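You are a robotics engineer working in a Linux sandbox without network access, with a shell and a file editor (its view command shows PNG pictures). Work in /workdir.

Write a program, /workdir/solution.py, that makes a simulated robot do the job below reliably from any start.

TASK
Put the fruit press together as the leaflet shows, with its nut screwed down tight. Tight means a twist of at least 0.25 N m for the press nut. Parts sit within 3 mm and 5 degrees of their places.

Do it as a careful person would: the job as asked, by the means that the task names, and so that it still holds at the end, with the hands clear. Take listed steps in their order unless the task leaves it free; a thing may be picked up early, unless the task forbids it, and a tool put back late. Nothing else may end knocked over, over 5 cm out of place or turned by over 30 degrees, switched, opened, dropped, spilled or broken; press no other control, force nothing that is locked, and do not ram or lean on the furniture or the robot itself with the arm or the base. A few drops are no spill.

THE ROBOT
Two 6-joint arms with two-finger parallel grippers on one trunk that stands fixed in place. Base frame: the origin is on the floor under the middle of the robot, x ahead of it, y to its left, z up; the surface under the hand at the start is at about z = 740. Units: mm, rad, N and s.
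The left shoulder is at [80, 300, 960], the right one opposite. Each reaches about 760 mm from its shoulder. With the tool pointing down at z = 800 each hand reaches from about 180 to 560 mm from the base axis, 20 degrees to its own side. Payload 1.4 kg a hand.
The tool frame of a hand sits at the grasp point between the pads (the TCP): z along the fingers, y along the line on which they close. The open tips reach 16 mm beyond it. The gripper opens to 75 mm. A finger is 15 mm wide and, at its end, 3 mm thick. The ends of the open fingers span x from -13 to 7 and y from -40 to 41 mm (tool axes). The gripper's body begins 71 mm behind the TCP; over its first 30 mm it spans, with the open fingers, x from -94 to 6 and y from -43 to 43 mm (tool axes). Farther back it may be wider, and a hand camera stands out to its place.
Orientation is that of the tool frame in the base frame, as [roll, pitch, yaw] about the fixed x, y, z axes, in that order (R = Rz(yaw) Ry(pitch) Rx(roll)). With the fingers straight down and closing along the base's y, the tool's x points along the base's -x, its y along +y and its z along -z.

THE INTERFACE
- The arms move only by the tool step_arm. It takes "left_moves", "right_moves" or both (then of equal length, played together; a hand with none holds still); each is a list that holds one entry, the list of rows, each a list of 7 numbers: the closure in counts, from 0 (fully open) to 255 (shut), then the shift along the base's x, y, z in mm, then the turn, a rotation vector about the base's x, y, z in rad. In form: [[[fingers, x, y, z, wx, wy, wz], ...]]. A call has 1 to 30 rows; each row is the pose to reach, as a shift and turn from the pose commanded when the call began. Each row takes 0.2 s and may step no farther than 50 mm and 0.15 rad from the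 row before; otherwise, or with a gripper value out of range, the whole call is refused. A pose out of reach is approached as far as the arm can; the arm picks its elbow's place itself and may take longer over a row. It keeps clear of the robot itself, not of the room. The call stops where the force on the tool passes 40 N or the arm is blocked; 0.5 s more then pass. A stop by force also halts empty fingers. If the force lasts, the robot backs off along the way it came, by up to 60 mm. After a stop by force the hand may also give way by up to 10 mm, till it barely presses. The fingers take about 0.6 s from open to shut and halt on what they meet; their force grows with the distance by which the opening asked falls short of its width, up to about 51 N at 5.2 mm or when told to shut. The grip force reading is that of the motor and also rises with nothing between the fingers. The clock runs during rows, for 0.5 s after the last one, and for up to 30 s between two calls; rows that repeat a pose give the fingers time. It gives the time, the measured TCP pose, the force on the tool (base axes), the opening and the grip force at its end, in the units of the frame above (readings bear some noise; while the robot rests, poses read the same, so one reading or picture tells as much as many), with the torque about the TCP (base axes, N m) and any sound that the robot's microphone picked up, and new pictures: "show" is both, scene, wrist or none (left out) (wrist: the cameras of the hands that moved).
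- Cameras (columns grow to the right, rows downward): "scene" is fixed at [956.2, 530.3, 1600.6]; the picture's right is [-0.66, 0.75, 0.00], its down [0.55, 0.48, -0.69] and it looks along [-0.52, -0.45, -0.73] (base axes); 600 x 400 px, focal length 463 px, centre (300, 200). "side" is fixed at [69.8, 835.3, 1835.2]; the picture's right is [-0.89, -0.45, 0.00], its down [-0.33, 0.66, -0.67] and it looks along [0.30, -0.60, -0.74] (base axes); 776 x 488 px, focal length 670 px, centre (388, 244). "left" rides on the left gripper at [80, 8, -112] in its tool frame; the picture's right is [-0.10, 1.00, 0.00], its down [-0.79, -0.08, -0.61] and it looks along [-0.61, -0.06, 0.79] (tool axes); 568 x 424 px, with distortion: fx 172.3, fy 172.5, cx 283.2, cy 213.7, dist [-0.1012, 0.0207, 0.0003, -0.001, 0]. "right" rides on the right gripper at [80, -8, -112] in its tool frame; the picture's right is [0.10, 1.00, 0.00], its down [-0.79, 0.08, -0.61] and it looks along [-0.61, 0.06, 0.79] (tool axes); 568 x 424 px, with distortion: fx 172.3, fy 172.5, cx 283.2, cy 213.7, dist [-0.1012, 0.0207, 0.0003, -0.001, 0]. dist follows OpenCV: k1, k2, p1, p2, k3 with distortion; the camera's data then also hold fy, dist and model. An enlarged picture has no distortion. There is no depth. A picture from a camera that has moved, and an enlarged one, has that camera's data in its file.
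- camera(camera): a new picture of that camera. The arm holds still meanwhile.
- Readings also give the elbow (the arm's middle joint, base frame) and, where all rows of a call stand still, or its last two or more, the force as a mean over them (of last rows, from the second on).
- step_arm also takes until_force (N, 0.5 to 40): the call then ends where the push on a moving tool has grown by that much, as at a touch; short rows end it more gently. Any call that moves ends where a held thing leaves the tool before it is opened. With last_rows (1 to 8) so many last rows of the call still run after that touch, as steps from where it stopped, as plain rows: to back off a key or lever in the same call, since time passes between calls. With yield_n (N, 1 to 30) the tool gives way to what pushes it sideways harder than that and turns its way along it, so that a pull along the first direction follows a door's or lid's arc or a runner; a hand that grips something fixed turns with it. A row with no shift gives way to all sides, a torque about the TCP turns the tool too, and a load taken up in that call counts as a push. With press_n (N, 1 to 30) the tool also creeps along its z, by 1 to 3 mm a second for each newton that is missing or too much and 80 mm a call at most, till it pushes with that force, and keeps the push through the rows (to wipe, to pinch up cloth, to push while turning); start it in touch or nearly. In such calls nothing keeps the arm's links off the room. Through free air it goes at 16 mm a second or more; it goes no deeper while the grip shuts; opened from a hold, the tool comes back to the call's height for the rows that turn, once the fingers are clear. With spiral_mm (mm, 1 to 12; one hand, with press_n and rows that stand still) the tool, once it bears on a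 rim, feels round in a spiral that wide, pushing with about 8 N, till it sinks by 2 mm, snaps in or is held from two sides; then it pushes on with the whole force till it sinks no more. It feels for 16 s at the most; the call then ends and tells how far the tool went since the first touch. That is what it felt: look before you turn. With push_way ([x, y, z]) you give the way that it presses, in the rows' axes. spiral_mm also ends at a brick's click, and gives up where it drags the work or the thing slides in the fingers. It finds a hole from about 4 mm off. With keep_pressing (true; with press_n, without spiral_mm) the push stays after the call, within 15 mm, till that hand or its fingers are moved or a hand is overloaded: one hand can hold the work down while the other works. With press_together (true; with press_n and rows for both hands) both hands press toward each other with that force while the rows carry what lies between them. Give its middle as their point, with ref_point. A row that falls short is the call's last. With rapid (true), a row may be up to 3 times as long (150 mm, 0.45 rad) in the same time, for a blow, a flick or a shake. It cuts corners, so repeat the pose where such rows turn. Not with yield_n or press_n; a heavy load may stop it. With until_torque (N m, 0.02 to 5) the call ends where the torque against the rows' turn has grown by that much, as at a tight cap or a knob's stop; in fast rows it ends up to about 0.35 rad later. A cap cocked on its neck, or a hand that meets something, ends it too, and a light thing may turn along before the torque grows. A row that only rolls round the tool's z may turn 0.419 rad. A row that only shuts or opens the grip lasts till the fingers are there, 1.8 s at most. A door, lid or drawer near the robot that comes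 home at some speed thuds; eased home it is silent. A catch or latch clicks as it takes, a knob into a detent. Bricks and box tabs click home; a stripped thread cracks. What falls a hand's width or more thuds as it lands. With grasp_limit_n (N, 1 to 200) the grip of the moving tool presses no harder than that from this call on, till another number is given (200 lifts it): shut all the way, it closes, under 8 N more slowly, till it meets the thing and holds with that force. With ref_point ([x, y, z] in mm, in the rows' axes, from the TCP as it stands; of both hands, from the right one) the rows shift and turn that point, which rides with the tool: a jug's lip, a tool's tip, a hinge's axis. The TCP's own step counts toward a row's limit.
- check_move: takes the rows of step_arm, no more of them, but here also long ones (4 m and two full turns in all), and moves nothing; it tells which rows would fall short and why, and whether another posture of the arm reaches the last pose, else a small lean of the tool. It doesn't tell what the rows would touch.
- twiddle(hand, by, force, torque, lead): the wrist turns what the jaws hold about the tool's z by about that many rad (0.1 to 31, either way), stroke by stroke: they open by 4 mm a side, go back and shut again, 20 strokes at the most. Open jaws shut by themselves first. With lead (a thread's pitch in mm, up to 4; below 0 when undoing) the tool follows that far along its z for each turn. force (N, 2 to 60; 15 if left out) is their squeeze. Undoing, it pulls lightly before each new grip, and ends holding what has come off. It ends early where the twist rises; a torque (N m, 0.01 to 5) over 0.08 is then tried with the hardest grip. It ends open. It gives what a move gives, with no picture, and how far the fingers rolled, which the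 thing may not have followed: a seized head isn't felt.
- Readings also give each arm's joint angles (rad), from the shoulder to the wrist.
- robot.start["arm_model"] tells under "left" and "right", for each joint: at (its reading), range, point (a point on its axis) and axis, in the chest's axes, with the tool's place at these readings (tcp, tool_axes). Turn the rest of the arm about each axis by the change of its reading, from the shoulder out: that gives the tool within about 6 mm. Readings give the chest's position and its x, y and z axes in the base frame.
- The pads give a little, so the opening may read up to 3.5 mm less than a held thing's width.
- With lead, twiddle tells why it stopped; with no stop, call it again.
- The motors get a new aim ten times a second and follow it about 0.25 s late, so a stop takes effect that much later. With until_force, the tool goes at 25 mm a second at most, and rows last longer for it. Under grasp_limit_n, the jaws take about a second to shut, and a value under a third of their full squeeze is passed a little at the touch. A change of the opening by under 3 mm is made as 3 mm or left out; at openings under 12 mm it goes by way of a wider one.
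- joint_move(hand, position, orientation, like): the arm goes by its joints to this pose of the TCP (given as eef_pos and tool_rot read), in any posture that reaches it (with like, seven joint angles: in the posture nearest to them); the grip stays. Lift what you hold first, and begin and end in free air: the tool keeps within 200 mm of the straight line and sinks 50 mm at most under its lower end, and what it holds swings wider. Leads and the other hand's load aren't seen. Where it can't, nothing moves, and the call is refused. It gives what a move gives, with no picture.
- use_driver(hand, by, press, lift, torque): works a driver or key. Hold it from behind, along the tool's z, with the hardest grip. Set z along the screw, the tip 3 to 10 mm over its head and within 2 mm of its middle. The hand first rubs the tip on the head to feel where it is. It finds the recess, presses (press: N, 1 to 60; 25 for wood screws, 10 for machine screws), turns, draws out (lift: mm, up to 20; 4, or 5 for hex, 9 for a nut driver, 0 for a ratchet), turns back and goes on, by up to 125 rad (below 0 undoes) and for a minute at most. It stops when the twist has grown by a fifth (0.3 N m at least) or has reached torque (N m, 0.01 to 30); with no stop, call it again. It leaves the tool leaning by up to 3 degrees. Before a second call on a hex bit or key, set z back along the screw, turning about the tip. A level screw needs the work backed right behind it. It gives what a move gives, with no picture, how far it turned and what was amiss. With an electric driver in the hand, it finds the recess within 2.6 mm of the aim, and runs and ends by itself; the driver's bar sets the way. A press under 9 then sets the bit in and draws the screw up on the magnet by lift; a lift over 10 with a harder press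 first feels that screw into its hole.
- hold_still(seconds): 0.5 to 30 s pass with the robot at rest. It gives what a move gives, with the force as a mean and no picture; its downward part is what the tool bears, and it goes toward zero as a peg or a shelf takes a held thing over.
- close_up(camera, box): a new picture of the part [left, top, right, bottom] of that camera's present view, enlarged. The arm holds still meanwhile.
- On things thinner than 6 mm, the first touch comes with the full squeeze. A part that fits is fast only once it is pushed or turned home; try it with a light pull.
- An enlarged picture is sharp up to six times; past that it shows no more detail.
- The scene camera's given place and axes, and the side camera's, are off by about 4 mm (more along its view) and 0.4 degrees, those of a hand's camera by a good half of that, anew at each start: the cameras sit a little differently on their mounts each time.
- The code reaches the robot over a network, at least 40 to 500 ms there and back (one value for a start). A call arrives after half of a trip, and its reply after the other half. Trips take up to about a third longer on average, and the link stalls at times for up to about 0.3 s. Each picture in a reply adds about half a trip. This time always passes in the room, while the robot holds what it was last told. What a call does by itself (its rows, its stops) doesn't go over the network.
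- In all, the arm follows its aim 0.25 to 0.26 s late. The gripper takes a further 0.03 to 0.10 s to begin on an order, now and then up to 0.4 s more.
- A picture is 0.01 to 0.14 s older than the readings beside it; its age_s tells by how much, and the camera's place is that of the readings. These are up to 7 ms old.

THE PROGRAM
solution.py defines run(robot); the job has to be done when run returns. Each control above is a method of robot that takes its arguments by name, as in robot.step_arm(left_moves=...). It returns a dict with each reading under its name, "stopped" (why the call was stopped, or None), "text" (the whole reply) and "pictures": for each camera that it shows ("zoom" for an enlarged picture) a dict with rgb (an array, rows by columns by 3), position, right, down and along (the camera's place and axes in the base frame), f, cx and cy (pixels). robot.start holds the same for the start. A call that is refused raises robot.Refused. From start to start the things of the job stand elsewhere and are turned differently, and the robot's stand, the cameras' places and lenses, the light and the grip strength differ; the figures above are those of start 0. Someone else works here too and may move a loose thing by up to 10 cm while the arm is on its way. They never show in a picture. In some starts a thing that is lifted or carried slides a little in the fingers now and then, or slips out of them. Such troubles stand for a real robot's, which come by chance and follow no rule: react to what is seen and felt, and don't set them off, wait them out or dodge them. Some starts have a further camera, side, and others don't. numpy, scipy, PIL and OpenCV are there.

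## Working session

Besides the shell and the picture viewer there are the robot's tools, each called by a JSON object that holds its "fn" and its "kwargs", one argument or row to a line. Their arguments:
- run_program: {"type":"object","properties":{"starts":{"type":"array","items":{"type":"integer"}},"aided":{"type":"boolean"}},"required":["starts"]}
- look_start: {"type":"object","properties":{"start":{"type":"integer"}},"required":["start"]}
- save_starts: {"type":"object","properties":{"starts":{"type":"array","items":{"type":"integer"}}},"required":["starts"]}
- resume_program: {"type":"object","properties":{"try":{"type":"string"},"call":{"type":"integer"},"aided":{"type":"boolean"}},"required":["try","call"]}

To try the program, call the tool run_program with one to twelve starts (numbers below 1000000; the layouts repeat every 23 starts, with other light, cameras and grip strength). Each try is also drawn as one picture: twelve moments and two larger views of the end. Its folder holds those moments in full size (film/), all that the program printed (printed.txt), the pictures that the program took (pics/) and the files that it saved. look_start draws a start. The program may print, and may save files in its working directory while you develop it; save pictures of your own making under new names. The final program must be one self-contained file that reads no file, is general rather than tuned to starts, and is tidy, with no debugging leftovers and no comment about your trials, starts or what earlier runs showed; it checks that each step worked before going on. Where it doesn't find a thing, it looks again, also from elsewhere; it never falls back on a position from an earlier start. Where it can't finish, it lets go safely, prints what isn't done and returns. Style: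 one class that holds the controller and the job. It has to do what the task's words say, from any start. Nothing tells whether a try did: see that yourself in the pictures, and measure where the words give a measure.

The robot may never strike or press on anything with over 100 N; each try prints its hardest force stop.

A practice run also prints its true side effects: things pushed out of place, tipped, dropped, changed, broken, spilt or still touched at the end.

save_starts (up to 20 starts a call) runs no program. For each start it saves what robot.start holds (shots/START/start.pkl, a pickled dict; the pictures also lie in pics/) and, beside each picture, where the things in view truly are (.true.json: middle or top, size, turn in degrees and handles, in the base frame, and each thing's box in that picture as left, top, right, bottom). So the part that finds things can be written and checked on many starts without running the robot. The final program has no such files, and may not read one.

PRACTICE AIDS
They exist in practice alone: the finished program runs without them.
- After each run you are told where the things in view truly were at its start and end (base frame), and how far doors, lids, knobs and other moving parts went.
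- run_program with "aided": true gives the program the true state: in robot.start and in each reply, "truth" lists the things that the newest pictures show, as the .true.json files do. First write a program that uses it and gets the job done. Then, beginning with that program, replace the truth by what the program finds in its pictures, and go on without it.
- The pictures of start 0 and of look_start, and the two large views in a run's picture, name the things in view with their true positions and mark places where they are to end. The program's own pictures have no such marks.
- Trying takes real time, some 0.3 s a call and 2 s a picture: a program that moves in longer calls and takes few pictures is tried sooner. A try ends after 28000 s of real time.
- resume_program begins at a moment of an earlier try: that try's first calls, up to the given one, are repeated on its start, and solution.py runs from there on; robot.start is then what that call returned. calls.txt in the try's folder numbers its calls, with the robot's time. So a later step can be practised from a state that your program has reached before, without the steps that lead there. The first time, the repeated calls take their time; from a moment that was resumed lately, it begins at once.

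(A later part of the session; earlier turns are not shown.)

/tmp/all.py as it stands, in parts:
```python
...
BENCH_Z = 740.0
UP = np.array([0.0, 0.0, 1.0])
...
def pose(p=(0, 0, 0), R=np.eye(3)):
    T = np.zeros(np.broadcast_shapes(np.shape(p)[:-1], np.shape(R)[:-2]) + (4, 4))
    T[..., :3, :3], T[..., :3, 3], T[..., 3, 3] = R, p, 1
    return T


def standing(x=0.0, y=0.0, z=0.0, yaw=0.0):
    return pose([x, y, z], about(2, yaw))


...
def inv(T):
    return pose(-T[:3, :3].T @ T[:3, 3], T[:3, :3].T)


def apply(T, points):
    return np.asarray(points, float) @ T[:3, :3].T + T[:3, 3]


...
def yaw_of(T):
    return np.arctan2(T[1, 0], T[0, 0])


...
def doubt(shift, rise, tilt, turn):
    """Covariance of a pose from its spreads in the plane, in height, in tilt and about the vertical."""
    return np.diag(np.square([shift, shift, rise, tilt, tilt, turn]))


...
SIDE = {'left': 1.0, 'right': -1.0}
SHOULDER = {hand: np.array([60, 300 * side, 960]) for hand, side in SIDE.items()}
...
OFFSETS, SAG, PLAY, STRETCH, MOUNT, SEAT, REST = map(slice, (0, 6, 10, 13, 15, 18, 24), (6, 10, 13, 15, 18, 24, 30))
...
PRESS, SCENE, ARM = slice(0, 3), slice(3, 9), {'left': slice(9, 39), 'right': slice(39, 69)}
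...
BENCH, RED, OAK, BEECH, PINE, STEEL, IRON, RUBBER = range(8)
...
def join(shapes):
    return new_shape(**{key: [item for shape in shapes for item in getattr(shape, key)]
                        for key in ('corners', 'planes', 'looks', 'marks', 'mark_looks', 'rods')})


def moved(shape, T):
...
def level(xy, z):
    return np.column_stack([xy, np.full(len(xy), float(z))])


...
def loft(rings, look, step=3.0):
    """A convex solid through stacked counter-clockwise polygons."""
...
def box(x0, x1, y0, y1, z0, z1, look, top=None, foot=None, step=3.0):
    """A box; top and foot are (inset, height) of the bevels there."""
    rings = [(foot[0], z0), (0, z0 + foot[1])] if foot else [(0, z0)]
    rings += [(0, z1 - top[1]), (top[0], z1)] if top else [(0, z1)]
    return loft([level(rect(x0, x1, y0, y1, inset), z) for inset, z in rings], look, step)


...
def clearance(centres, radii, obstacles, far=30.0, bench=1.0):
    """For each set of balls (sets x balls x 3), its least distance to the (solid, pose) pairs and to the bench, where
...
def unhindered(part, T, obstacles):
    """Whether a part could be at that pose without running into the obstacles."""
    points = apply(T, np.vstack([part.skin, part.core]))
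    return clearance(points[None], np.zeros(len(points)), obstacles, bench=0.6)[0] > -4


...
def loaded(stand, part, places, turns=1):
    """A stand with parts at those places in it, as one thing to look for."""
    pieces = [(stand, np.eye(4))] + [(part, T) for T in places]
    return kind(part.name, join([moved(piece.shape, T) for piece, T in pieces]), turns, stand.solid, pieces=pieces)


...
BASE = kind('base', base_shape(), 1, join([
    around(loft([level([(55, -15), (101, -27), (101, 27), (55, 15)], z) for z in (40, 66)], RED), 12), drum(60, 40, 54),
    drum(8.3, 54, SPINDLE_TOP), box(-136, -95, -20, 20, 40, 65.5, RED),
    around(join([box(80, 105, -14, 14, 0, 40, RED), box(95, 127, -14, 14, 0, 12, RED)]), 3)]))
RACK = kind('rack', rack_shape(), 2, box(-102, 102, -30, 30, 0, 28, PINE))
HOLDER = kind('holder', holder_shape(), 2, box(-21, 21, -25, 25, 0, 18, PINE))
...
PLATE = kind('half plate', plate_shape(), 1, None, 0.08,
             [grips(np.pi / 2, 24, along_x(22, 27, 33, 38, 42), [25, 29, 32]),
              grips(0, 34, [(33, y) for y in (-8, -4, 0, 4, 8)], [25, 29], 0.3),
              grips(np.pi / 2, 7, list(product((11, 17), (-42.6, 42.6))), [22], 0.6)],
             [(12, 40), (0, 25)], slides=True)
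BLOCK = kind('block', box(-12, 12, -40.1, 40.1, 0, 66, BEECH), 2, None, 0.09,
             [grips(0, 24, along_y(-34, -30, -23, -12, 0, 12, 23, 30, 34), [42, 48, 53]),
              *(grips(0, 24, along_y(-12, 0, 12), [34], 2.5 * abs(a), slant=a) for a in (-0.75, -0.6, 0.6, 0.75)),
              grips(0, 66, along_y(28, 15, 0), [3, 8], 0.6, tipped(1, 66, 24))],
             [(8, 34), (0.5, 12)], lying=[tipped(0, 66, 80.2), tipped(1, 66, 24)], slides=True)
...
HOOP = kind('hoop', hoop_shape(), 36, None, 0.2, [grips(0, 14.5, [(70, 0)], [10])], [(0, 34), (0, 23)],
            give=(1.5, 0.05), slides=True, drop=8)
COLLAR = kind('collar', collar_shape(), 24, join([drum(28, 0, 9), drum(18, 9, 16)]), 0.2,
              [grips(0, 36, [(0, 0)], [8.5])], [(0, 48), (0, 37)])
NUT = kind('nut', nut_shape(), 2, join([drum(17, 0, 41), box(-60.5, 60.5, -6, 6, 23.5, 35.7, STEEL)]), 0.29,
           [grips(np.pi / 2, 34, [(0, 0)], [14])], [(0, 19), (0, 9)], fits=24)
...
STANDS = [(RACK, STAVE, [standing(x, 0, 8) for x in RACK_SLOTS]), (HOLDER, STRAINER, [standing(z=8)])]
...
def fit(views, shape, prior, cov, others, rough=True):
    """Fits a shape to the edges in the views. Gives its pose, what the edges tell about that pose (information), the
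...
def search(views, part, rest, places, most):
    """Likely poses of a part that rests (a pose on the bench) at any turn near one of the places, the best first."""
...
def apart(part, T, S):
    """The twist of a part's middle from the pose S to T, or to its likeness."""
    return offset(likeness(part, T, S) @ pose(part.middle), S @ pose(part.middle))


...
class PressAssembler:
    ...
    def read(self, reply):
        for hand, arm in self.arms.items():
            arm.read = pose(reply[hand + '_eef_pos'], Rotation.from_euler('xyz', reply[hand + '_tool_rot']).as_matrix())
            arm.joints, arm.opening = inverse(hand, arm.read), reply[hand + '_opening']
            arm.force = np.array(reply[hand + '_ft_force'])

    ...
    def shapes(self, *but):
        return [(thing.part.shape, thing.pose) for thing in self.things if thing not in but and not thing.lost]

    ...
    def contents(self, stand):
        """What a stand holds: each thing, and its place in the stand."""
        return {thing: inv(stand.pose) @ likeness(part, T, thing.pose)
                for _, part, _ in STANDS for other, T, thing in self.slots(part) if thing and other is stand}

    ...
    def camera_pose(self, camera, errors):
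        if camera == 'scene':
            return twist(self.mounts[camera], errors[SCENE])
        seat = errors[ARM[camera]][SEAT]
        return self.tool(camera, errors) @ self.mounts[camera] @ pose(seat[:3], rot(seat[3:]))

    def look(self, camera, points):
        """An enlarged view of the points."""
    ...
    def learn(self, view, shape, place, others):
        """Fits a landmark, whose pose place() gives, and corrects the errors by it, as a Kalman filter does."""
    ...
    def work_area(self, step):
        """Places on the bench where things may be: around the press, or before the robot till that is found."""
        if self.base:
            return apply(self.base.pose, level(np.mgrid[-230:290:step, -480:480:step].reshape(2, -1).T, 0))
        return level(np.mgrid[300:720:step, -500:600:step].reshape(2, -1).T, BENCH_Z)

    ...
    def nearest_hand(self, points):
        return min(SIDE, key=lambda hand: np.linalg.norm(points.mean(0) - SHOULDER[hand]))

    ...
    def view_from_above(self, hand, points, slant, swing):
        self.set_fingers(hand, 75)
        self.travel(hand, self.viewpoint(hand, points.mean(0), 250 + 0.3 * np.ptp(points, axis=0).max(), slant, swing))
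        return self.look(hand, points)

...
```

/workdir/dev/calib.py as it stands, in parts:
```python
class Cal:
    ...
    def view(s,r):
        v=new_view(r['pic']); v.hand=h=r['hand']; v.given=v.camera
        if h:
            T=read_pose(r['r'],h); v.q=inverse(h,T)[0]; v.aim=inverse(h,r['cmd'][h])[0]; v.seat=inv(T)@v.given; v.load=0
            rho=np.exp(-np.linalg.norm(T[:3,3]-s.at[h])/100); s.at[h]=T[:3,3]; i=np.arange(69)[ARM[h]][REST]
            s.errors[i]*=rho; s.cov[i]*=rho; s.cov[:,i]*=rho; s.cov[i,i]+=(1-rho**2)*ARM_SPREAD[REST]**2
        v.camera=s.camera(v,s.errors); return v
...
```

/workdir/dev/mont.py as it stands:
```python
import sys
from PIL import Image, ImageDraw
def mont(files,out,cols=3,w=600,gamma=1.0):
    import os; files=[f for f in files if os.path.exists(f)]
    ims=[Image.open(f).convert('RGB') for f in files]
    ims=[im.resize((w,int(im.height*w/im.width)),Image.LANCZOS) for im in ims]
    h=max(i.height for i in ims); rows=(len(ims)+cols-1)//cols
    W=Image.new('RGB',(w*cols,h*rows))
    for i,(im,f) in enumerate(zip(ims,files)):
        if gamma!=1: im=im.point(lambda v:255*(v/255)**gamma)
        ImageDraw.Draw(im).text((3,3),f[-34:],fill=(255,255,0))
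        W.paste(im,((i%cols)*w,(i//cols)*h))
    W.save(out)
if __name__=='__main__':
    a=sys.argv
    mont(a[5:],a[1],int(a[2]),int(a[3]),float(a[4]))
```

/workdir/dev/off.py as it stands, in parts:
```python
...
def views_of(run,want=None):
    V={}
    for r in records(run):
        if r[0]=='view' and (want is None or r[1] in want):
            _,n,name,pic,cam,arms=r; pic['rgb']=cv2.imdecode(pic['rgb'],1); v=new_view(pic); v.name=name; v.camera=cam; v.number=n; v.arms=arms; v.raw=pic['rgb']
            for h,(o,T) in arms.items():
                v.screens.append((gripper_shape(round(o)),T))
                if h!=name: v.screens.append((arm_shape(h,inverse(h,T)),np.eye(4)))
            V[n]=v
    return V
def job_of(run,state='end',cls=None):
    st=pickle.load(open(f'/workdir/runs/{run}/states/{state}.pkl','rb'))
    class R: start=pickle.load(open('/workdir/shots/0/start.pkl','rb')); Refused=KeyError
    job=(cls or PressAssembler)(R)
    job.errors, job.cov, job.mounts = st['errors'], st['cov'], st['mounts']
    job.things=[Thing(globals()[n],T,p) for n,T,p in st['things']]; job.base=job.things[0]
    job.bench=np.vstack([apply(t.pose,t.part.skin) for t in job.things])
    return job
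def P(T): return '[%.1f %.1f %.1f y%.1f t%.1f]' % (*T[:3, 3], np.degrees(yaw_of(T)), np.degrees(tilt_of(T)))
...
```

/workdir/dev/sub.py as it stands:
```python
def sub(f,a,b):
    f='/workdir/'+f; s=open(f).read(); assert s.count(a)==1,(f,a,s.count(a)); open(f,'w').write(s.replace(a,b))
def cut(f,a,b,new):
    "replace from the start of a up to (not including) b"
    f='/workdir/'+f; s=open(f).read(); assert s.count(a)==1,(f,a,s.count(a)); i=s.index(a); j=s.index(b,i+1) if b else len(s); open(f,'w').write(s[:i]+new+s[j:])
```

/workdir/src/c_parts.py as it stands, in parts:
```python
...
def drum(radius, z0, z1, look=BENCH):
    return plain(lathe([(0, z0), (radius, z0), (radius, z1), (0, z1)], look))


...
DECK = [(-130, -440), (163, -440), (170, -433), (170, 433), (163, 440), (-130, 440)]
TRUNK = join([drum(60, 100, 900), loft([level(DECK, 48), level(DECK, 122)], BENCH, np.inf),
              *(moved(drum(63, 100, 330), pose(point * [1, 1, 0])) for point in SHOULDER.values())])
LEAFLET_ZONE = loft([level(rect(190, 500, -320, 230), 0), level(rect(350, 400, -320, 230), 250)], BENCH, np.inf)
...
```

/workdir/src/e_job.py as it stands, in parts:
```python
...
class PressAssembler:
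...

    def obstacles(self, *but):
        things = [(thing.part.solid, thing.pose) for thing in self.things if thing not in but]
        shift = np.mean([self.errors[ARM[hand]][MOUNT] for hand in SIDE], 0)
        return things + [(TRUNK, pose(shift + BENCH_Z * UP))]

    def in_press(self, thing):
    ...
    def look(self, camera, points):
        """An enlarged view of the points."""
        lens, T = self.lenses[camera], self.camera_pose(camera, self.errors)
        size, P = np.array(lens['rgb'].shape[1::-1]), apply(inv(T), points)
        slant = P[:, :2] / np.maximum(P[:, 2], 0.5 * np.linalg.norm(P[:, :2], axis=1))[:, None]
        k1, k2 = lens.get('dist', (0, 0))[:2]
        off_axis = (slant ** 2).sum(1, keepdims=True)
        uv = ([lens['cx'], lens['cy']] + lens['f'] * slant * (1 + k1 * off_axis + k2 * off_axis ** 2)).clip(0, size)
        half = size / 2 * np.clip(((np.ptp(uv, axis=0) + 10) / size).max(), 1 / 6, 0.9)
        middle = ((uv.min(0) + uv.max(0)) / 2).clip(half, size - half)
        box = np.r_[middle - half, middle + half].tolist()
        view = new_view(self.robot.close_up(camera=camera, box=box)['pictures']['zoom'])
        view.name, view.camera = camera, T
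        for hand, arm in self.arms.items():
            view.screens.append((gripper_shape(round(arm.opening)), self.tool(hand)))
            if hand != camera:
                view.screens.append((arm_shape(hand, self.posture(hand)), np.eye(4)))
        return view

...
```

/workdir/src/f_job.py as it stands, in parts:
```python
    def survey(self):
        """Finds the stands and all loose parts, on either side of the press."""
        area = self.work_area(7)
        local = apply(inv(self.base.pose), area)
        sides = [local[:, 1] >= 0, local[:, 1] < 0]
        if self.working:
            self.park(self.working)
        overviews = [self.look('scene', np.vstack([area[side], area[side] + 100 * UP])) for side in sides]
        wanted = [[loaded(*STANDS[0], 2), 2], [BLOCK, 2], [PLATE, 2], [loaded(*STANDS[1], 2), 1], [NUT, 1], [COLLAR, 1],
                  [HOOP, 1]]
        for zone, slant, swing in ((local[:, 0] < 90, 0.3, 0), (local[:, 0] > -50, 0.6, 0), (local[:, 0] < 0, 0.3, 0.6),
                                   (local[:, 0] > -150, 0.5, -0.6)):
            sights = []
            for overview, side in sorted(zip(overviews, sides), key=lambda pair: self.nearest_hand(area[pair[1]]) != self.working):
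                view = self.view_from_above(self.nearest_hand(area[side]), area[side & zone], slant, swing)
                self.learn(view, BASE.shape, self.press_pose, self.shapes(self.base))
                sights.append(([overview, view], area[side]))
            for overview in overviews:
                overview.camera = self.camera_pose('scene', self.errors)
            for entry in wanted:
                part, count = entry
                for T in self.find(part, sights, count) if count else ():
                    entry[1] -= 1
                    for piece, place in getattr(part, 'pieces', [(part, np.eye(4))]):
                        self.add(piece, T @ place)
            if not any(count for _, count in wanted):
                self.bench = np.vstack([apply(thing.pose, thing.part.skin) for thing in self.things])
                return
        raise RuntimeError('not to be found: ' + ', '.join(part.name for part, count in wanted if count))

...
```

```bash
cd /workdir; cat > /tmp/n2.py <<'E'
exec(open('/workdir/dev/off.py').read())
V=views_of('027_start34',{11,13,17})
job=job_of('027_start34')
print([t.part.name for t in job.things])
for deck in (False,True):
  for n,v in V.items():
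    if deck: v.screens.append((box(-130,159,-429,429,798,851,RUBBER),np.eye(4)))
    f=fit([v],NUT.shape,standing(84,532,740,np.radians(140)),doubt(5,2,0.008,0.1),job.shapes())
    print(deck,n,f.support,f.count,P(f.pose))
E
python /tmp/n2.py
```

```text
['base', 'rack', 'stave', 'stave', 'stave', 'stave', 'stave', 'rack', 'stave', 'stave', 'stave', 'stave', 'stave', 'block', 'block', 'half plate', 'half plate', 'holder', 'strainer', 'collar', 'hoop']
False 11 0.11662136632451896 155 [91.6 538.8 740.8 y144.6 t0.1]
False 13 0.6549827042614185 150 [79.4 532.3 739.5 y137.4 t0.1]
False 17 0.662566373270426 150 [78.8 532.8 739.6 y138.2 t0.2]
True 11 0.16150896934660788 36 [80.8 529.5 739.8 y141.8 t0.0]
True 13 0.6549827042614185 150 [79.4 532.3 739.5 y137.4 t0.1]
True 17 0.662566373270426 150 [78.8 532.8 739.6 y138.2 t0.2]
```

```bash
cd /workdir; cp -r src src_ctx8; cat dev/sub.py; python - <<'E'
exec(open('dev/sub.py').read())
sub('src/c_parts.py','''TRUNK = join([drum(60, 100, 900), loft([level(DECK, 48), level(DECK, 122)], BENCH, np.inf),
              *(moved(drum(63, 100, 330), pose(point * [1, 1, 0])) for point in SHOULDER.values())])''',
'''TRUNK = join([drum(60, 100, 900, RUBBER), loft([level(DECK, 48), level(DECK, 122)], RUBBER, np.inf),
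              *(moved(drum(63, 100, 330, RUBBER), pose(point * [1, 1, 0])) for point in SHOULDER.values())])''')
sub('src/e_job.py','''    def obstacles(self, *but):
        things = [(thing.part.solid, thing.pose) for thing in self.things if thing not in but]
        shift = np.mean([self.errors[ARM[hand]][MOUNT] for hand in SIDE], 0)
        return things + [(TRUNK, pose(shift + BENCH_Z * UP))]
''','''    def trunk(self):
        return TRUNK, pose(np.mean([self.errors[ARM[hand]][MOUNT] for hand in SIDE], 0) + BENCH_Z * UP)

    def obstacles(self, *but):
        return [(thing.part.solid, thing.pose) for thing in self.things if thing not in but] + [self.trunk()]
''')
sub('src/e_job.py','''        view.name, view.camera = camera, T
''','''        view.name, view.camera, view.screens = camera, T, [self.trunk()]
''')
sub('dev/off.py','''            for h,(o,T) in arms.items():''','''            v.screens.append((TRUNK,pose(BENCH_Z*UP)))
            for h,(o,T) in arms.items():''')
E
ls runs | tr '\n' ' '; grep -l "slipped" runs/*/log.txt | tr '\n' ' '; for f in runs/0{0,1}*/log.txt runs/02[0-6]*/log.txt; do grep -H "TROUBLE.*slipped" $f | cut -c1-150; done; sed -n 150,260p dev/wrap.py
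```

```text
def sub(f,a,b):
    f='/workdir/'+f; s=open(f).read(); assert s.count(a)==1,(f,a,s.count(a)); open(f,'w').write(s.replace(a,b))
def cut(f,a,b,new):
    "replace from the start of a up to (not including) b"
    f='/workdir/'+f; s=open(f).read(); assert s.count(a)==1,(f,a,s.count(a)); i=s.index(a); j=s.index(b,i+1) if b else len(s); open(f,'w').write(s[:i]+new+s[j:])
002_start0 003_start0 003_start1 003_start12 003_start15 003_start3 003_start9 004_start0 004_start12 004_start3 005_start0 005_start12 005_start3 006_start12 007_start0 007_start3 008_start0 008_start1 008_start10 008_start11 008_start13 008_start14 008_start2 008_start4 008_start5 008_start6 008_start7 008_start8 009_start0 009_start1 009_start12 010_start12 011_start12 012_start12 013_start12 014_start12 015_start12 016_start12 017_start12 018_start12 019_start13 019_start2 019_start3 019_start5 019_start6 019_start8 020_start0 021_start0 021_start11 021_start5 022_start11 023_start11 023_start2 023_start6 024_start11 025_start11 026_start1 026_start3 026_start4 026_start7 026_start8 026_start9 027_start25 027_start28 027_start33 027_start34 027_start35 027_start36 027_start37 027_start38 runs/019_start6/log.txt runs/019_start8/log.txt runs/023_start2/log.txt runs/027_start25/log.txt runs/027_start28/log.txt runs/027_start33/log.txt runs/027_start35/log.txt runs/027_start36/log.txt runs/027_start37/log.txt runs/027_start38/log.txt runs/019_start6/log.txt: 281.8   360     TROUBLE the stave slipped out of the fingers
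runs/019_start8/log.txt: 806.5  1058     TROUBLE the hoop slipped out of the fingers
runs/023_start2/log.txt: 232.5   234    TROUBLE the half plate slipped out of the fingers
    for h, a in job.arms.items(): a.bias, a.aim, a.closure, a.astray = st['bias'][h], st['aim'][h], st['closure'][h], False
    if job.cov[33, 33] > 1e-3:
        for h in SIDE:
            r = np.arange(69)[ARM[h]][REST]; job.errors[r] = 0; job.cov[r] = 0; job.cov[:, r] = 0; job.cov[r, r] = ARM_SPREAD[REST] ** 2
    job.robot.calls = st['calls']; job.bench = st['bench']
    for h, (i, hold, width) in st.get('held', {}).items(): job.arms[h].held, job.arms[h].hold, job.arms[h].first_hold, job.arms[h].width = job.things[i], hold, hold, width


def mark(job, name):
    pickle.dump(_state(job), open('states/%s.pkl' % name, 'wb')); say('=== MARK', name, 'after call', job.robot.calls)


if hasattr(PressAssembler, 'do_step'):
    _do_step = PressAssembler.do_step

    def _dev_step(self, number):
        pickle.dump(_state(self), open('states/%02d.pkl' % number, 'wb')); say('=== STEP', number, 'after call', self.robot.calls)
        return _do_step(self, number)
    PressAssembler.do_step = _dev_step


def _main(job):
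    job.assemble()


def run(robot):
    _D.log = open('log.txt', 'w'); _D.rec = open('rec.pkl', 'wb'); _D.t0 = time.time()
    for d in ('fits', 'states'): os.makedirs(d, exist_ok=True)
    if 'scene' not in robot.start['pictures'] or 'left' not in robot.start['pictures']:
        robot.start['pictures'].update(pickle.load(open(_FROM + '/states/pictures.pkl', 'rb')))
    pickle.dump({k: v for k, v in robot.start['pictures'].items() if k != 'zoom'}, open('states/pictures.pkl', 'wb'))
    _D.job = job = PressAssembler(_Robot(robot)); _D.last = robot.start
    try: _main(job)
    except Exception: say(traceback.format_exc()); print(traceback.format_exc()[-300:])
    pickle.dump(_state(job), open('states/end.pkl', 'wb')); say('END cpu %.0f' % time.process_time())
```

```bash
cd /workdir; cat > /tmp/sv.py <<'E'
exec(open('/workdir/dev/off.py').read())
import re
def survey_eval(run):
    log=open(f'/workdir/runs/{run}/log.txt').read()
    m=re.search(r'find stave \(\(\(v(\d+) v(\d+)\) \S+ \S+ \(\(v(\d+) v(\d+)\)',log)
    if not m: return
    ns=list(map(int,m.groups())); V=views_of(run,set(ns))
    st='00' if os.path.exists(f'/workdir/runs/{run}/states/00.pkl') else 'end'
    ref=job_of(run,st); job=job_of(run,st); job.things=job.things[:1]
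    for v in V.values():
        f=fit([v],BASE.shape,job.base.pose,doubt(3,3,0.01,0.01),[])
        if f.count>60 and f.support>0.5: v.camera=job.base.pose@inv(f.pose)@v.camera
    area=job.work_area(7); local=apply(inv(job.base.pose),area); sides=[local[:,1]>=0,local[:,1]<0]
    sights=[([V[a],V[b]],area[sides[a-min(ns)]]) for a,b in (ns[:2],ns[2:])]
    out=[]
    for part,count,key in [(loaded(*STANDS[0],2),2,RACK),(BLOCK,2,BLOCK),(PLATE,2,PLATE),(loaded(*STANDS[1],2),1,HOLDER),(NUT,1,NUT),(COLLAR,1,COLLAR),(HOOP,1,HOOP)]:
        true=[t for t in ref.things if t.part is key]
        res=[]
        for views,places in sights:
            places=places[clearance(places[:,None]+6*UP,np.zeros(1),job.obstacles())>3]
            for T in search(views,part,part.rests[0],places,3+3*count):
                each=[fit([view],part.shape,T,doubt(5,2,0.008,0.1),job.shapes(),False) for view in views]
                counts=np.array([f.count for f in each]); best=max(each,key=lambda f:f.support*np.sqrt(f.count))
                sup=np.array([f.support for f in each])@counts/(counts.sum()+10)
                S=standing(*best.pose[:2,3],BENCH_Z,yaw_of(best.pose))
                d=[np.linalg.norm(apart(key,S,t.pose)*[1,1,1,30,30,30]) for t in true]
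                res.append(((sup+best.support)/2,int(np.argmin(d)) if d and min(d)<12 else -1, unhindered(part,S,job.obstacles()),min(d+[999]),[(round(f.support,2),f.count) for f in each]))
        tr=[max([r[0] for r in res if r[1]==i]+[0]) for i in range(len(true))]
        fa=max([r[0] for r in res if r[1]<0 and r[2] and r[3]>45]+[0])
        out.append('%s %s/%.2f'%(key.name[:5],','.join('%.2f'%x for x in tr),fa))
        for t in true:
            job.things.append(t)
            for c in ref.contents(t): job.things.append(c)
    print(run,' | '.join(out),flush=True)
for run in sys.argv[1:]: survey_eval(run)
E
(python /tmp/sv.py 019_start13 019_start2 019_start5 021_start0 021_start11 023_start6 026_start1 026_start3 026_start4 > /tmp/sv1.txt 2>&1 &) ; python /tmp/sv.py 026_start7 026_start8 026_start9 027_start25 027_start28 027_start33 027_start35 027_start36 027_start37 027_start38 > /tmp/sv2.txt 2>&1; cat /tmp/sv1.txt /tmp/sv2.txt
```

```text
019_start13 rack 0.78,0.73/0.42 | block 0.76,0.74/0.37 | half  0.79,0.78/0.42 | holde 0.73/0.39 | nut 0.75/0.37 | colla 0.76/0.58 | hoop 0.80/0.35
019_start2 rack 0.75,0.74/0.00 | block 0.80,0.80/0.42 | half  0.82,0.76/0.37 | holde 0.74/0.42 | nut 0.73/0.53 | colla 0.00/0.29 | hoop 0.82/0.31
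019_start5 rack 0.73,0.72/0.40 | block 0.79,0.76/0.34 | half  0.78,0.78/0.36 | holde 0.73/0.38 | nut 0.68/0.33 | colla 0.73/0.35 | hoop 0.80/0.33
021_start0 rack 0.78,0.71/0.51 | block 0.81,0.79/0.27 | half  0.81,0.77/0.38 | holde 0.70/0.36 | nut 0.74/0.54 | colla 0.71/0.35 | hoop 0.72/0.38
021_start11 rack 0.76,0.73/0.46 | block 0.80,0.80/0.38 | half  0.79,0.78/0.31 | holde 0.66/0.52 | nut 0.62/0.30 | colla 0.71/0.39 | hoop 0.79/0.33
023_start6 rack 0.75,0.74/0.42 | block 0.80,0.79/0.38 | half  0.80,0.80/0.38 | holde 0.73/0.40 | nut 0.72/0.31 | colla 0.73/0.32 | hoop 0.80/0.36
026_start1 rack 0.75,0.73/0.53 | block 0.79,0.79/0.44 | half  0.78,0.75/0.37 | holde 0.73/0.41 | nut 0.74/0.52 | colla 0.72/0.34 | hoop 0.81/0.32
026_start3 rack 0.77,0.73/0.45 | block 0.81,0.78/0.33 | half  0.79,0.77/0.62 | holde 0.71/0.37 | nut 0.74/0.50 | colla 0.72/0.56 | hoop 0.82/0.31
026_start4 rack 0.75,0.72/0.48 | block 0.80,0.80/0.42 | half  0.80,0.79/0.38 | holde 0.72/0.38 | nut 0.71/0.57 | colla 0.71/0.30 | hoop 0.81/0.34
026_start7 rack 0.74,0.74/0.39 | block 0.76,0.75/0.35 | half  0.81,0.80/0.34 | holde 0.75/0.37 | nut 0.71/0.49 | colla 0.73/0.38 | hoop 0.81/0.34
026_start8 rack 0.75,0.74/0.00 | block 0.80,0.79/0.38 | half  0.80,0.79/0.00 | holde 0.72/0.35 | nut 0.73/0.43 | colla 0.72/0.39 | hoop 0.81/0.47
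026_start9 rack 0.77,0.75/0.43 | block 0.80,0.80/0.36 | half  0.81,0.81/0.41 | holde 0.72/0.38 | nut 0.74/0.56 | colla 0.70/0.28 | hoop 0.83/0.37
027_start25 rack 0.75,0.73/0.00 | block 0.79,0.78/0.41 | half  0.79,0.78/0.38 | holde 0.71/0.38 | nut 0.72/0.35 | colla 0.66/0.29 | hoop 0.82/0.32
027_start28 rack 0.75,0.74/0.40 | block 0.80,0.78/0.39 | half  0.82,0.81/0.38 | holde 0.74/0.36 | nut 0.68/0.45 | colla 0.76/0.30 | hoop 0.81/0.31
027_start33 rack 0.75,0.74/0.00 | block 0.79,0.78/0.38 | half  0.80,0.80/0.28 | holde 0.74/0.44 | nut 0.73/0.42 | colla 0.70/0.32 | hoop 0.81/0.29
027_start35 rack 0.75,0.74/0.48 | block 0.75,0.75/0.44 | half  0.80,0.78/0.42 | holde 0.71/0.34 | nut 0.73/0.48 | colla 0.76/0.29 | hoop 0.79/0.33
027_start36 rack 0.76,0.74/0.42 | block 0.80,0.80/0.28 | half  0.78,0.77/0.57 | holde 0.71/0.37 | nut 0.72/0.40 | colla 0.70/0.58 | hoop 0.73/0.29
027_start37 rack 0.77,0.72/0.28 | block 0.76,0.69/0.13 | half  0.79,0.00/0.47 | holde 0.71/0.24 | nut 0.72/0.50 | colla 0.71/0.59 | hoop 0.82/0.35
027_start38 rack 0.76,0.73/0.00 | block 0.79,0.78/0.40 | half  0.81,0.80/0.37 | holde 0.73/0.42 | nut 0.72/0.54 | colla 0.71/0.32 | hoop 0.76/0.44
```

```bash
cd /workdir; python - <<'E'
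exec(open('dev/sub.py').read())
cut('src/f_job.py',"        overviews = [self.look('scene'","            for entry in wanted:",'''        sights = [([self.look('scene', np.vstack([area[side], area[side] + 100 * UP]))], area[side]) for side in sides]
        wanted = [[loaded(*STANDS[0], 2), 2], [BLOCK, 2], [PLATE, 2], [loaded(*STANDS[1], 2), 1], [NUT, 1], [COLLAR, 1],
                  [HOOP, 1]]
        for zone, slant, swing in ((local[:, 0] < 90, 0.3, 0), (local[:, 0] > -50, 0.6, 0), (local[:, 0] < 0, 0.3, 0.6),
                                   (local[:, 0] > -150, 0.5, -0.6)):
            for (views, places), side in sorted(zip(sights, sides), key=lambda pair: self.nearest_hand(pair[0][1]) != self.working):
                views.append(self.view_from_above(self.nearest_hand(places), area[side & zone], slant, swing))
                self.learn(views[-1], BASE.shape, self.press_pose, self.shapes(self.base))
            for views, _ in sights:
                views[0].camera = self.camera_pose('scene', self.errors)
''')
E
sed -n 1,28p src/f_job.py; cat dev/chaos.py; cat dev/ch.sh
```

```text
    def survey(self):
        """Finds the stands and all loose parts, on either side of the press."""
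        area = self.work_area(7)
        local = apply(inv(self.base.pose), area)
        sides = [local[:, 1] >= 0, local[:, 1] < 0]
        if self.working:
            self.park(self.working)
        sights = [([self.look('scene', np.vstack([area[side], area[side] + 100 * UP]))], area[side]) for side in sides]
        wanted = [[loaded(*STANDS[0], 2), 2], [BLOCK, 2], [PLATE, 2], [loaded(*STANDS[1], 2), 1], [NUT, 1], [COLLAR, 1],
                  [HOOP, 1]]
        for zone, slant, swing in ((local[:, 0] < 90, 0.3, 0), (local[:, 0] > -50, 0.6, 0), (local[:, 0] < 0, 0.3, 0.6),
                                   (local[:, 0] > -150, 0.5, -0.6)):
            for (views, places), side in sorted(zip(sights, sides), key=lambda pair: self.nearest_hand(pair[0][1]) != self.working):
                views.append(self.view_from_above(self.nearest_hand(places), area[side & zone], slant, swing))
                self.learn(views[-1], BASE.shape, self.press_pose, self.shapes(self.base))
            for views, _ in sights:
                views[0].camera = self.camera_pose('scene', self.errors)
            for entry in wanted:
                part, count = entry
                for T in self.find(part, sights, count) if count else ():
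                    entry[1] -= 1
                    for piece, place in getattr(part, 'pieces', [(part, np.eye(4))]):
                        self.add(piece, T @ place)
            if not any(count for _, count in wanted):
                self.bench = np.vstack([apply(thing.pose, thing.part.skin) for thing in self.things])
                return
        raise RuntimeError('not to be found: ' + ', '.join(part.name for part, count in wanted if count))



# ======================================================================== chaos (practice only)
_C = SimpleNamespace(rng=None, rows=None, slip=0.5, slide=0.25, move=0.2, done=set(), only=None)


def _chaos_step_arm(s, **kw):
    call = _Robot.__getattr__(s, 'step_arm')
    hand = 'left' if 'left_moves' in kw else 'right'
    rows, arm = kw[hand + '_moves'][0], _D.job.arms[hand]
    if _C.rows is None or not arm.held: return call(**kw)
    if _C.rows >= len(rows):
        _C.rows -= len(rows); return call(**kw)
    k, _C.rows = _C.rows, None
    wide = int(np.clip(255 * (1 - (arm.opening + 14) / 75), 0, 255))
    rows = rows[:k] + [[wide] + r[1:] for r in rows[k:k + 2]]
    rows = (rows + [rows[-1]])[:30]
    call(**{hand + '_moves': [rows]})
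    r = dict(call(**{hand + '_moves': [[[255, 0, 0, 0, 0, 0, 0]] * 2]}))
    _D.job.read(r)
    say('CHAOS slip', arm.held.part.name, 'at', _p(_D.job.tool(hand) @ arm.hold), 'local', apply(inv(_D.job.base.pose), (_D.job.tool(hand) @ arm.hold)[:3, 3]), 'open', arm.opening)
    r['stopped'] = 'the held thing left the tool'
    return r


_Robot.step_arm = _chaos_step_arm
_c_take, _c_lower, _c_step, _c_leave = PressAssembler.take, PressAssembler.lower, PressAssembler.do_step, PressAssembler.leave


def _chaos_take(self, plan):
    _C.rows = None
    _c_take(self, plan)
    arm = self.arms[plan.hand]
    if plan.thing not in _C.done and not plan.nudge and (_C.only is None or plan.thing.part.name in _C.only):
        _C.done.add(plan.thing); x = _C.rng.random()
        if x < _C.slip * (0.6 if plan.thing.part is STAVE else 1.3): _C.rows = int(_C.rng.integers(1, 27))
        elif _C.rng.random() < _C.slide:
            d = _C.rng.uniform(-1, 1, 6) * [4, 0, 4, 0, 0.1, 0]
            arm.hold = arm.first_hold = pose(PAD) @ twist(np.eye(4), d) @ pose(-PAD) @ arm.hold
            say('CHAOS slide', _x(d))


def _chaos_lower(self, *a):
    _C.rows = None
    return _c_lower(self, *a)


def _chaos_leave(self, *a):
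    _C.rows = None
    return _c_leave(self, *a)


def _chaos_step(self, number):
    part, place = STEPS[number]
    if _C.rng is None: _C.rng = np.random.default_rng(int(self.mounts['scene'][0, 3] * 10 + self.mounts['scene'][1, 3] * 1000) % 100000 + globals().get('_SEED', 0))
    loose = [t for t in self.things if t.part is part and not t.placed]
    if _C.rng.random() < _C.move * (0.15 if part is STAVE else 1):
        t = loose[_C.rng.integers(len(loose))]
        t = ([s for s, _, inside in self.slots(part) if inside is t] or [t])[0]
        for _ in range(50):
            T = twist(t.pose, np.r_[about(2, _C.rng.uniform(0, 7))[:, 0] * _C.rng.uniform(20, 100), 0, 0, _C.rng.uniform(-0.4, 0.4)])
            if clearance(apply(T, t.part.skin)[None] + UP, np.zeros(len(t.part.skin)), self.obstacles(t, *self.contents(t)), bench=100)[0] > 25:
                say('CHAOS move', t.part.name, _p(t.pose), '->', _p(T)); self.relocate(t, T); break
    try: _c_step(self, number)
    except self.troubles as e:
        say('CHAOS FAILED', number, part.name, e); print('CHAOS FAILED', number, part.name, e)
        bad = max(loose, key=lambda t: (len(t.failures), t.lost))
        bad.placed = True
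        for t in self.things: t.lost = False
        with suppress(*self.troubles): self.free_hand()
        if part is not STAVE and part is not STRAINER and part is not HOOP: raise


PressAssembler.take, PressAssembler.lower, PressAssembler.do_step, PressAssembler.leave = _chaos_take, _chaos_lower, _chaos_step, _chaos_leave
PressAssembler.tighten = lambda self, nut: None
#!/bin/bash
# ch.sh RUN FROM TO : recovery events only
sed -n "/=== STEP ${2:-0} /,/=== STEP $((${3:-${2:-20}}+1)) /p" /workdir/runs/$1/log.txt | grep "CHAOS\|TROUBLE\|make_out\| take {\|=== STEP\|ROBOT\|unload${X:+\|$X}" | cut -c1-7,14-${W:-230} | sed 's/  */ /g' | uniq -f1
```

```bash
cd /workdir; for s in 35 28 38 25 36 33 37; do echo "== $s"; grep -n "CHAOS" runs/027_start$s/log.txt | cut -c1-200; done; ls runs/027_start35/film | head -20
```

```text
== 35
101: 133.5   233  CHAOS move half plate [366.8 -390.1 740.0 y-28.3 t0.0] -> [345.6 -382.8 740.0 y-22.5 t0.0]
118: 153.8   260     CHAOS slip half plate at [571.1 -33.3 876.4 y0.5 t6.2] local [ 52.02  21.   136.42] open 0.0
243: 287.1   444  CHAOS FAILED 1 half plate the half plate is not where it was
== 28
136: 156.7   272  CHAOS move half plate [431.2 161.8 740.0 y74.8 t0.0] -> [437.5 116.0 740.0 y73.0 t0.0]
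169: 202.1   335     CHAOS slip half plate at [406.2 279.3 854.6 y-169.9 t12.2] local [-82.43 -43.4  114.61] open 0.0
268: 309.4   497  CHAOS FAILED 2 half plate no hand can bring the half plate to its place
== 38
119: 139.4   228     CHAOS slip half plate at [510.4 -315.8 888.0 y-2.9 t13.1] local [  -5.5  -262.68  148.  ] open 0.0
220: 260.0   406     CHAOS slip half plate at [364.3 -252.2 791.5 y62.0 t4.7] local [-150.5  -199.23   51.54] open 0.0
315: 354.5   533     CHAOS slip block at [527.2 38.0 945.4 y90.8 t12.1] local [ 12.67  90.93 205.42] open 0.0
521: 566.5   793  CHAOS FAILED 4 block no hand can bring the block to its place
== 25
111: 145.0   229     CHAOS slip half plate at [587.2 -29.4 977.9 y8.6 t14.7] local [ 13.81 -31.05 237.86] open 0.0
218: 270.2   409     CHAOS slip half plate at [429.0 -246.0 836.6 y-106.1 t5.0] local [-144.39 -247.41   96.55] open 0.0
341: 384.2   565  CHAOS move block [655.2 -319.3 740.0 y67.6 t0.0] -> [658.0 -256.5 740.0 y72.5 t0.0]
374: 420.1   604     CHAOS slip block at [581.0 -33.7 848.1 y-90.9 t1.5] local [  8.05 -35.82 108.09] open 0.0
462: 503.8   703  CHAOS FAILED 4 block no hand can bring the block to its place
== 36
79: 120.8   199     CHAOS slip strainer at [402.3 -54.4 817.9 y-0.4 t0.2] local [-119.56   -3.41   77.88] open 0.0
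199: 294.6   415  CHAOS FAILED 0 strainer the left arm was stopped: stopped in row 3 (left hand): the held thing left the tool; the commanded pose is now the measured one
217: 325.9   452     CHAOS slip half plate at [543.1 -47.0 839.4 y-0.6 t2.4] local [21.35  4.48 99.36] open 10.4
268: 383.7   528  CHAOS move half plate [376.2 -346.0 740.0 y16.2 t0.0] -> [300.8 -291.3 740.0 y28.5 t0.0]
304: 440.2   586     CHAOS slip half plate at [357.5 -244.6 816.7 y-23.4 t22.6] local [-164.36 -193.4    76.73] open 0.0
380: 520.5   677  CHAOS move block [629.8 -210.7 740.0 y52.7 t0.0] -> [702.0 -224.2 740.0 y65.2 t0.0]
475: 607.5   779  CHAOS move rack [520.9 193.0 740.0 y86.4 t0.0] -> [558.5 237.5 740.0 y88.9 t0.0]
508: 656.0   830   CHAOS slide [-0.1 0.0 0.7 | 0.0 0.1 0.0]
773: 912.4  1261   CHAOS slide [-3.9 -0.0 -1.0 | 0.0 3.1 -0.0]
811: 950.5  1325   CHAOS slide [-0.5 0.0 1.5 | -0.0 3.0 0.0]
865: 997.7  1416    CHAOS slip stave at [458.2 -27.9 809.8 y162.2 t0.2] local [-64.13  22.89  69.75] open 0.0
897:1038.5  1482     CHAOS slip stave at [439.4 -51.2 919.3 y24.5 t6.9] local [-82.9   -0.49 179.27] open 0.0
1066:1231.8  1804     CHAOS slip nut at [557.6 69.3 924.7 y-51.0 t5.0] local [ 35.21 120.24 184.73] open 0.0
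1173:1369.4  2022  CHAOS FAILED 17 nut no hand can bring the nut to its place
== 33
77: 112.7   183     CHAOS slip strainer at [397.7 -51.7 819.0 y0.0 t0.1] local [-119.26   -1.28   79.04] open 0.0
239: 334.1   472     CHAOS slip half plate at [539.6 -44.8 862.2 y0.2 t4.6] local [ 22.46   5.52 122.18] open 0.0
317: 434.5   590     CHAOS slip half plate at [373.6 -406.4 819.0 y26.0 t2.9] local [-143.85 -355.44   78.96] open 0.0
611: 716.8   941    CHAOS slip stave at [557.3 6.1 812.6 y54.4 t0.1] local [41.15 56.64 72.56] open 8.6
757: 895.6  1251   CHAOS slide [1.3 0.0 1.8 | -0.0 0.9 -0.0]
793: 921.8  1292   CHAOS slide [2.1 -0.0 3.2 | 0.0 -3.2 -0.0]
833: 957.7  1352     CHAOS slip stave at [515.1 16.2 900.3 y90.3 t8.6] local [ -1.1   66.92 160.25] open 0.0
990:1157.1  1703  CHAOS move rack [505.9 190.9 741.0 y81.6 t0.3] -> [540.2 232.2 741.0 y82.5 t0.3]
1038:1204.5  1767    CHAOS slip stave at [454.8 -28.9 811.6 y162.0 t0.4] local [-61.53  21.81  71.58] open 0.0
1226:1512.1  2215  CHAOS FAILED 14 stave no hand can bring the stave to its place
1242:1531.4  2237   CHAOS slide [2.8 -0.0 -3.0 | 0.0 -1.6 0.0]
1283:1565.8  2279     CHAOS slip collar at [438.9 50.7 882.0 y18.8 t6.0] local [-77.63 101.13 142.02] open 0.0
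1872:2207.8  3841  CHAOS FAILED 16 collar the collar does not stay in its place
== 37
134: 164.8   273     CHAOS slip half plate at [475.0 -114.8 894.0 y-0.9 t11.5] local [ -84.27 -112.52  153.96] open 0.0
265: 285.7   472  CHAOS move block [660.3 -202.4 740.0 y78.4 t0.0] -> [655.6 -142.2 740.0 y70.4 t0.0]
337: 353.7   571     CHAOS slip stave at [628.5 19.6 825.0 y18.0 t0.8] local [68.37 22.44 85.02] open 0.0
436: 446.2   687    CHAOS slip stave at [625.7 -26.1 813.6 y161.4 t0.0] local [ 65.66 -23.57  73.62] open 0.0
465: 477.7   722   CHAOS slide [0.3 -0.0 1.4 | 0.0 -2.9 0.0]
504: 514.3   767   CHAOS slide [-3.6 -0.0 3.0 | -0.0 -2.1 -0.0]
686: 675.5  1022   CHAOS slide [1.0 -0.0 1.4 | -0.0 2.3 -0.0]
729: 710.7  1089   CHAOS slide [2.4 -0.0 1.0 | 0.0 -1.7 0.0]
770: 745.3  1149     CHAOS slip stave at [466.7 -13.4 916.0 y21.4 t6.6] local [-92.97 -11.48 176.04] open 0.0
997:1264.1  2099  CHAOS FAILED 14 stave the stave is lost
1084:1350.8  2221  CHAOS move nut [413.7 417.9 740.0 y73.7 t0.0] -> [371.4 455.5 740.0 y72.7 t0.0]
00_0s.png
01_18s.png
02_36s.png
03_56s.png
04_73s.png
05_104s.png
06_128s.png
07_148s.png
08_183s.png
09_223s.png
10_251s.png
11_299s.png
```

```bash
cd /workdir; python - <<'E'
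from PIL import Image
for s in (35,28,38,25,36,33,37):
    im=Image.open(f'runs/027_start{s}/film.png'); print(s,im.size)
E
ls runs/027_start35/; python -c "
from PIL import Image
import glob
print(Image.open(sorted(glob.glob('/workdir/runs/027_start35/film/*'))[-1]).size)"; for s in 35 28 38 25 36 33 37; do ls runs/027_start$s/film/* | tail -1; done > /tmp/l.txt; python dev/mont.py pics/m023.png 3 620 0.8 $(cat /tmp/l.txt)
```

```text
35 (1280, 1000)
28 (1280, 1000)
38 (1280, 1000)
25 (1280, 1000)
36 (1280, 1000)
33 (1280, 1000)
37 (1280, 1000)
calls.txt
film
film.png
fits
log.txt
pics
printed.txt
rec.pkl
solution.py
states
(640, 400)
```

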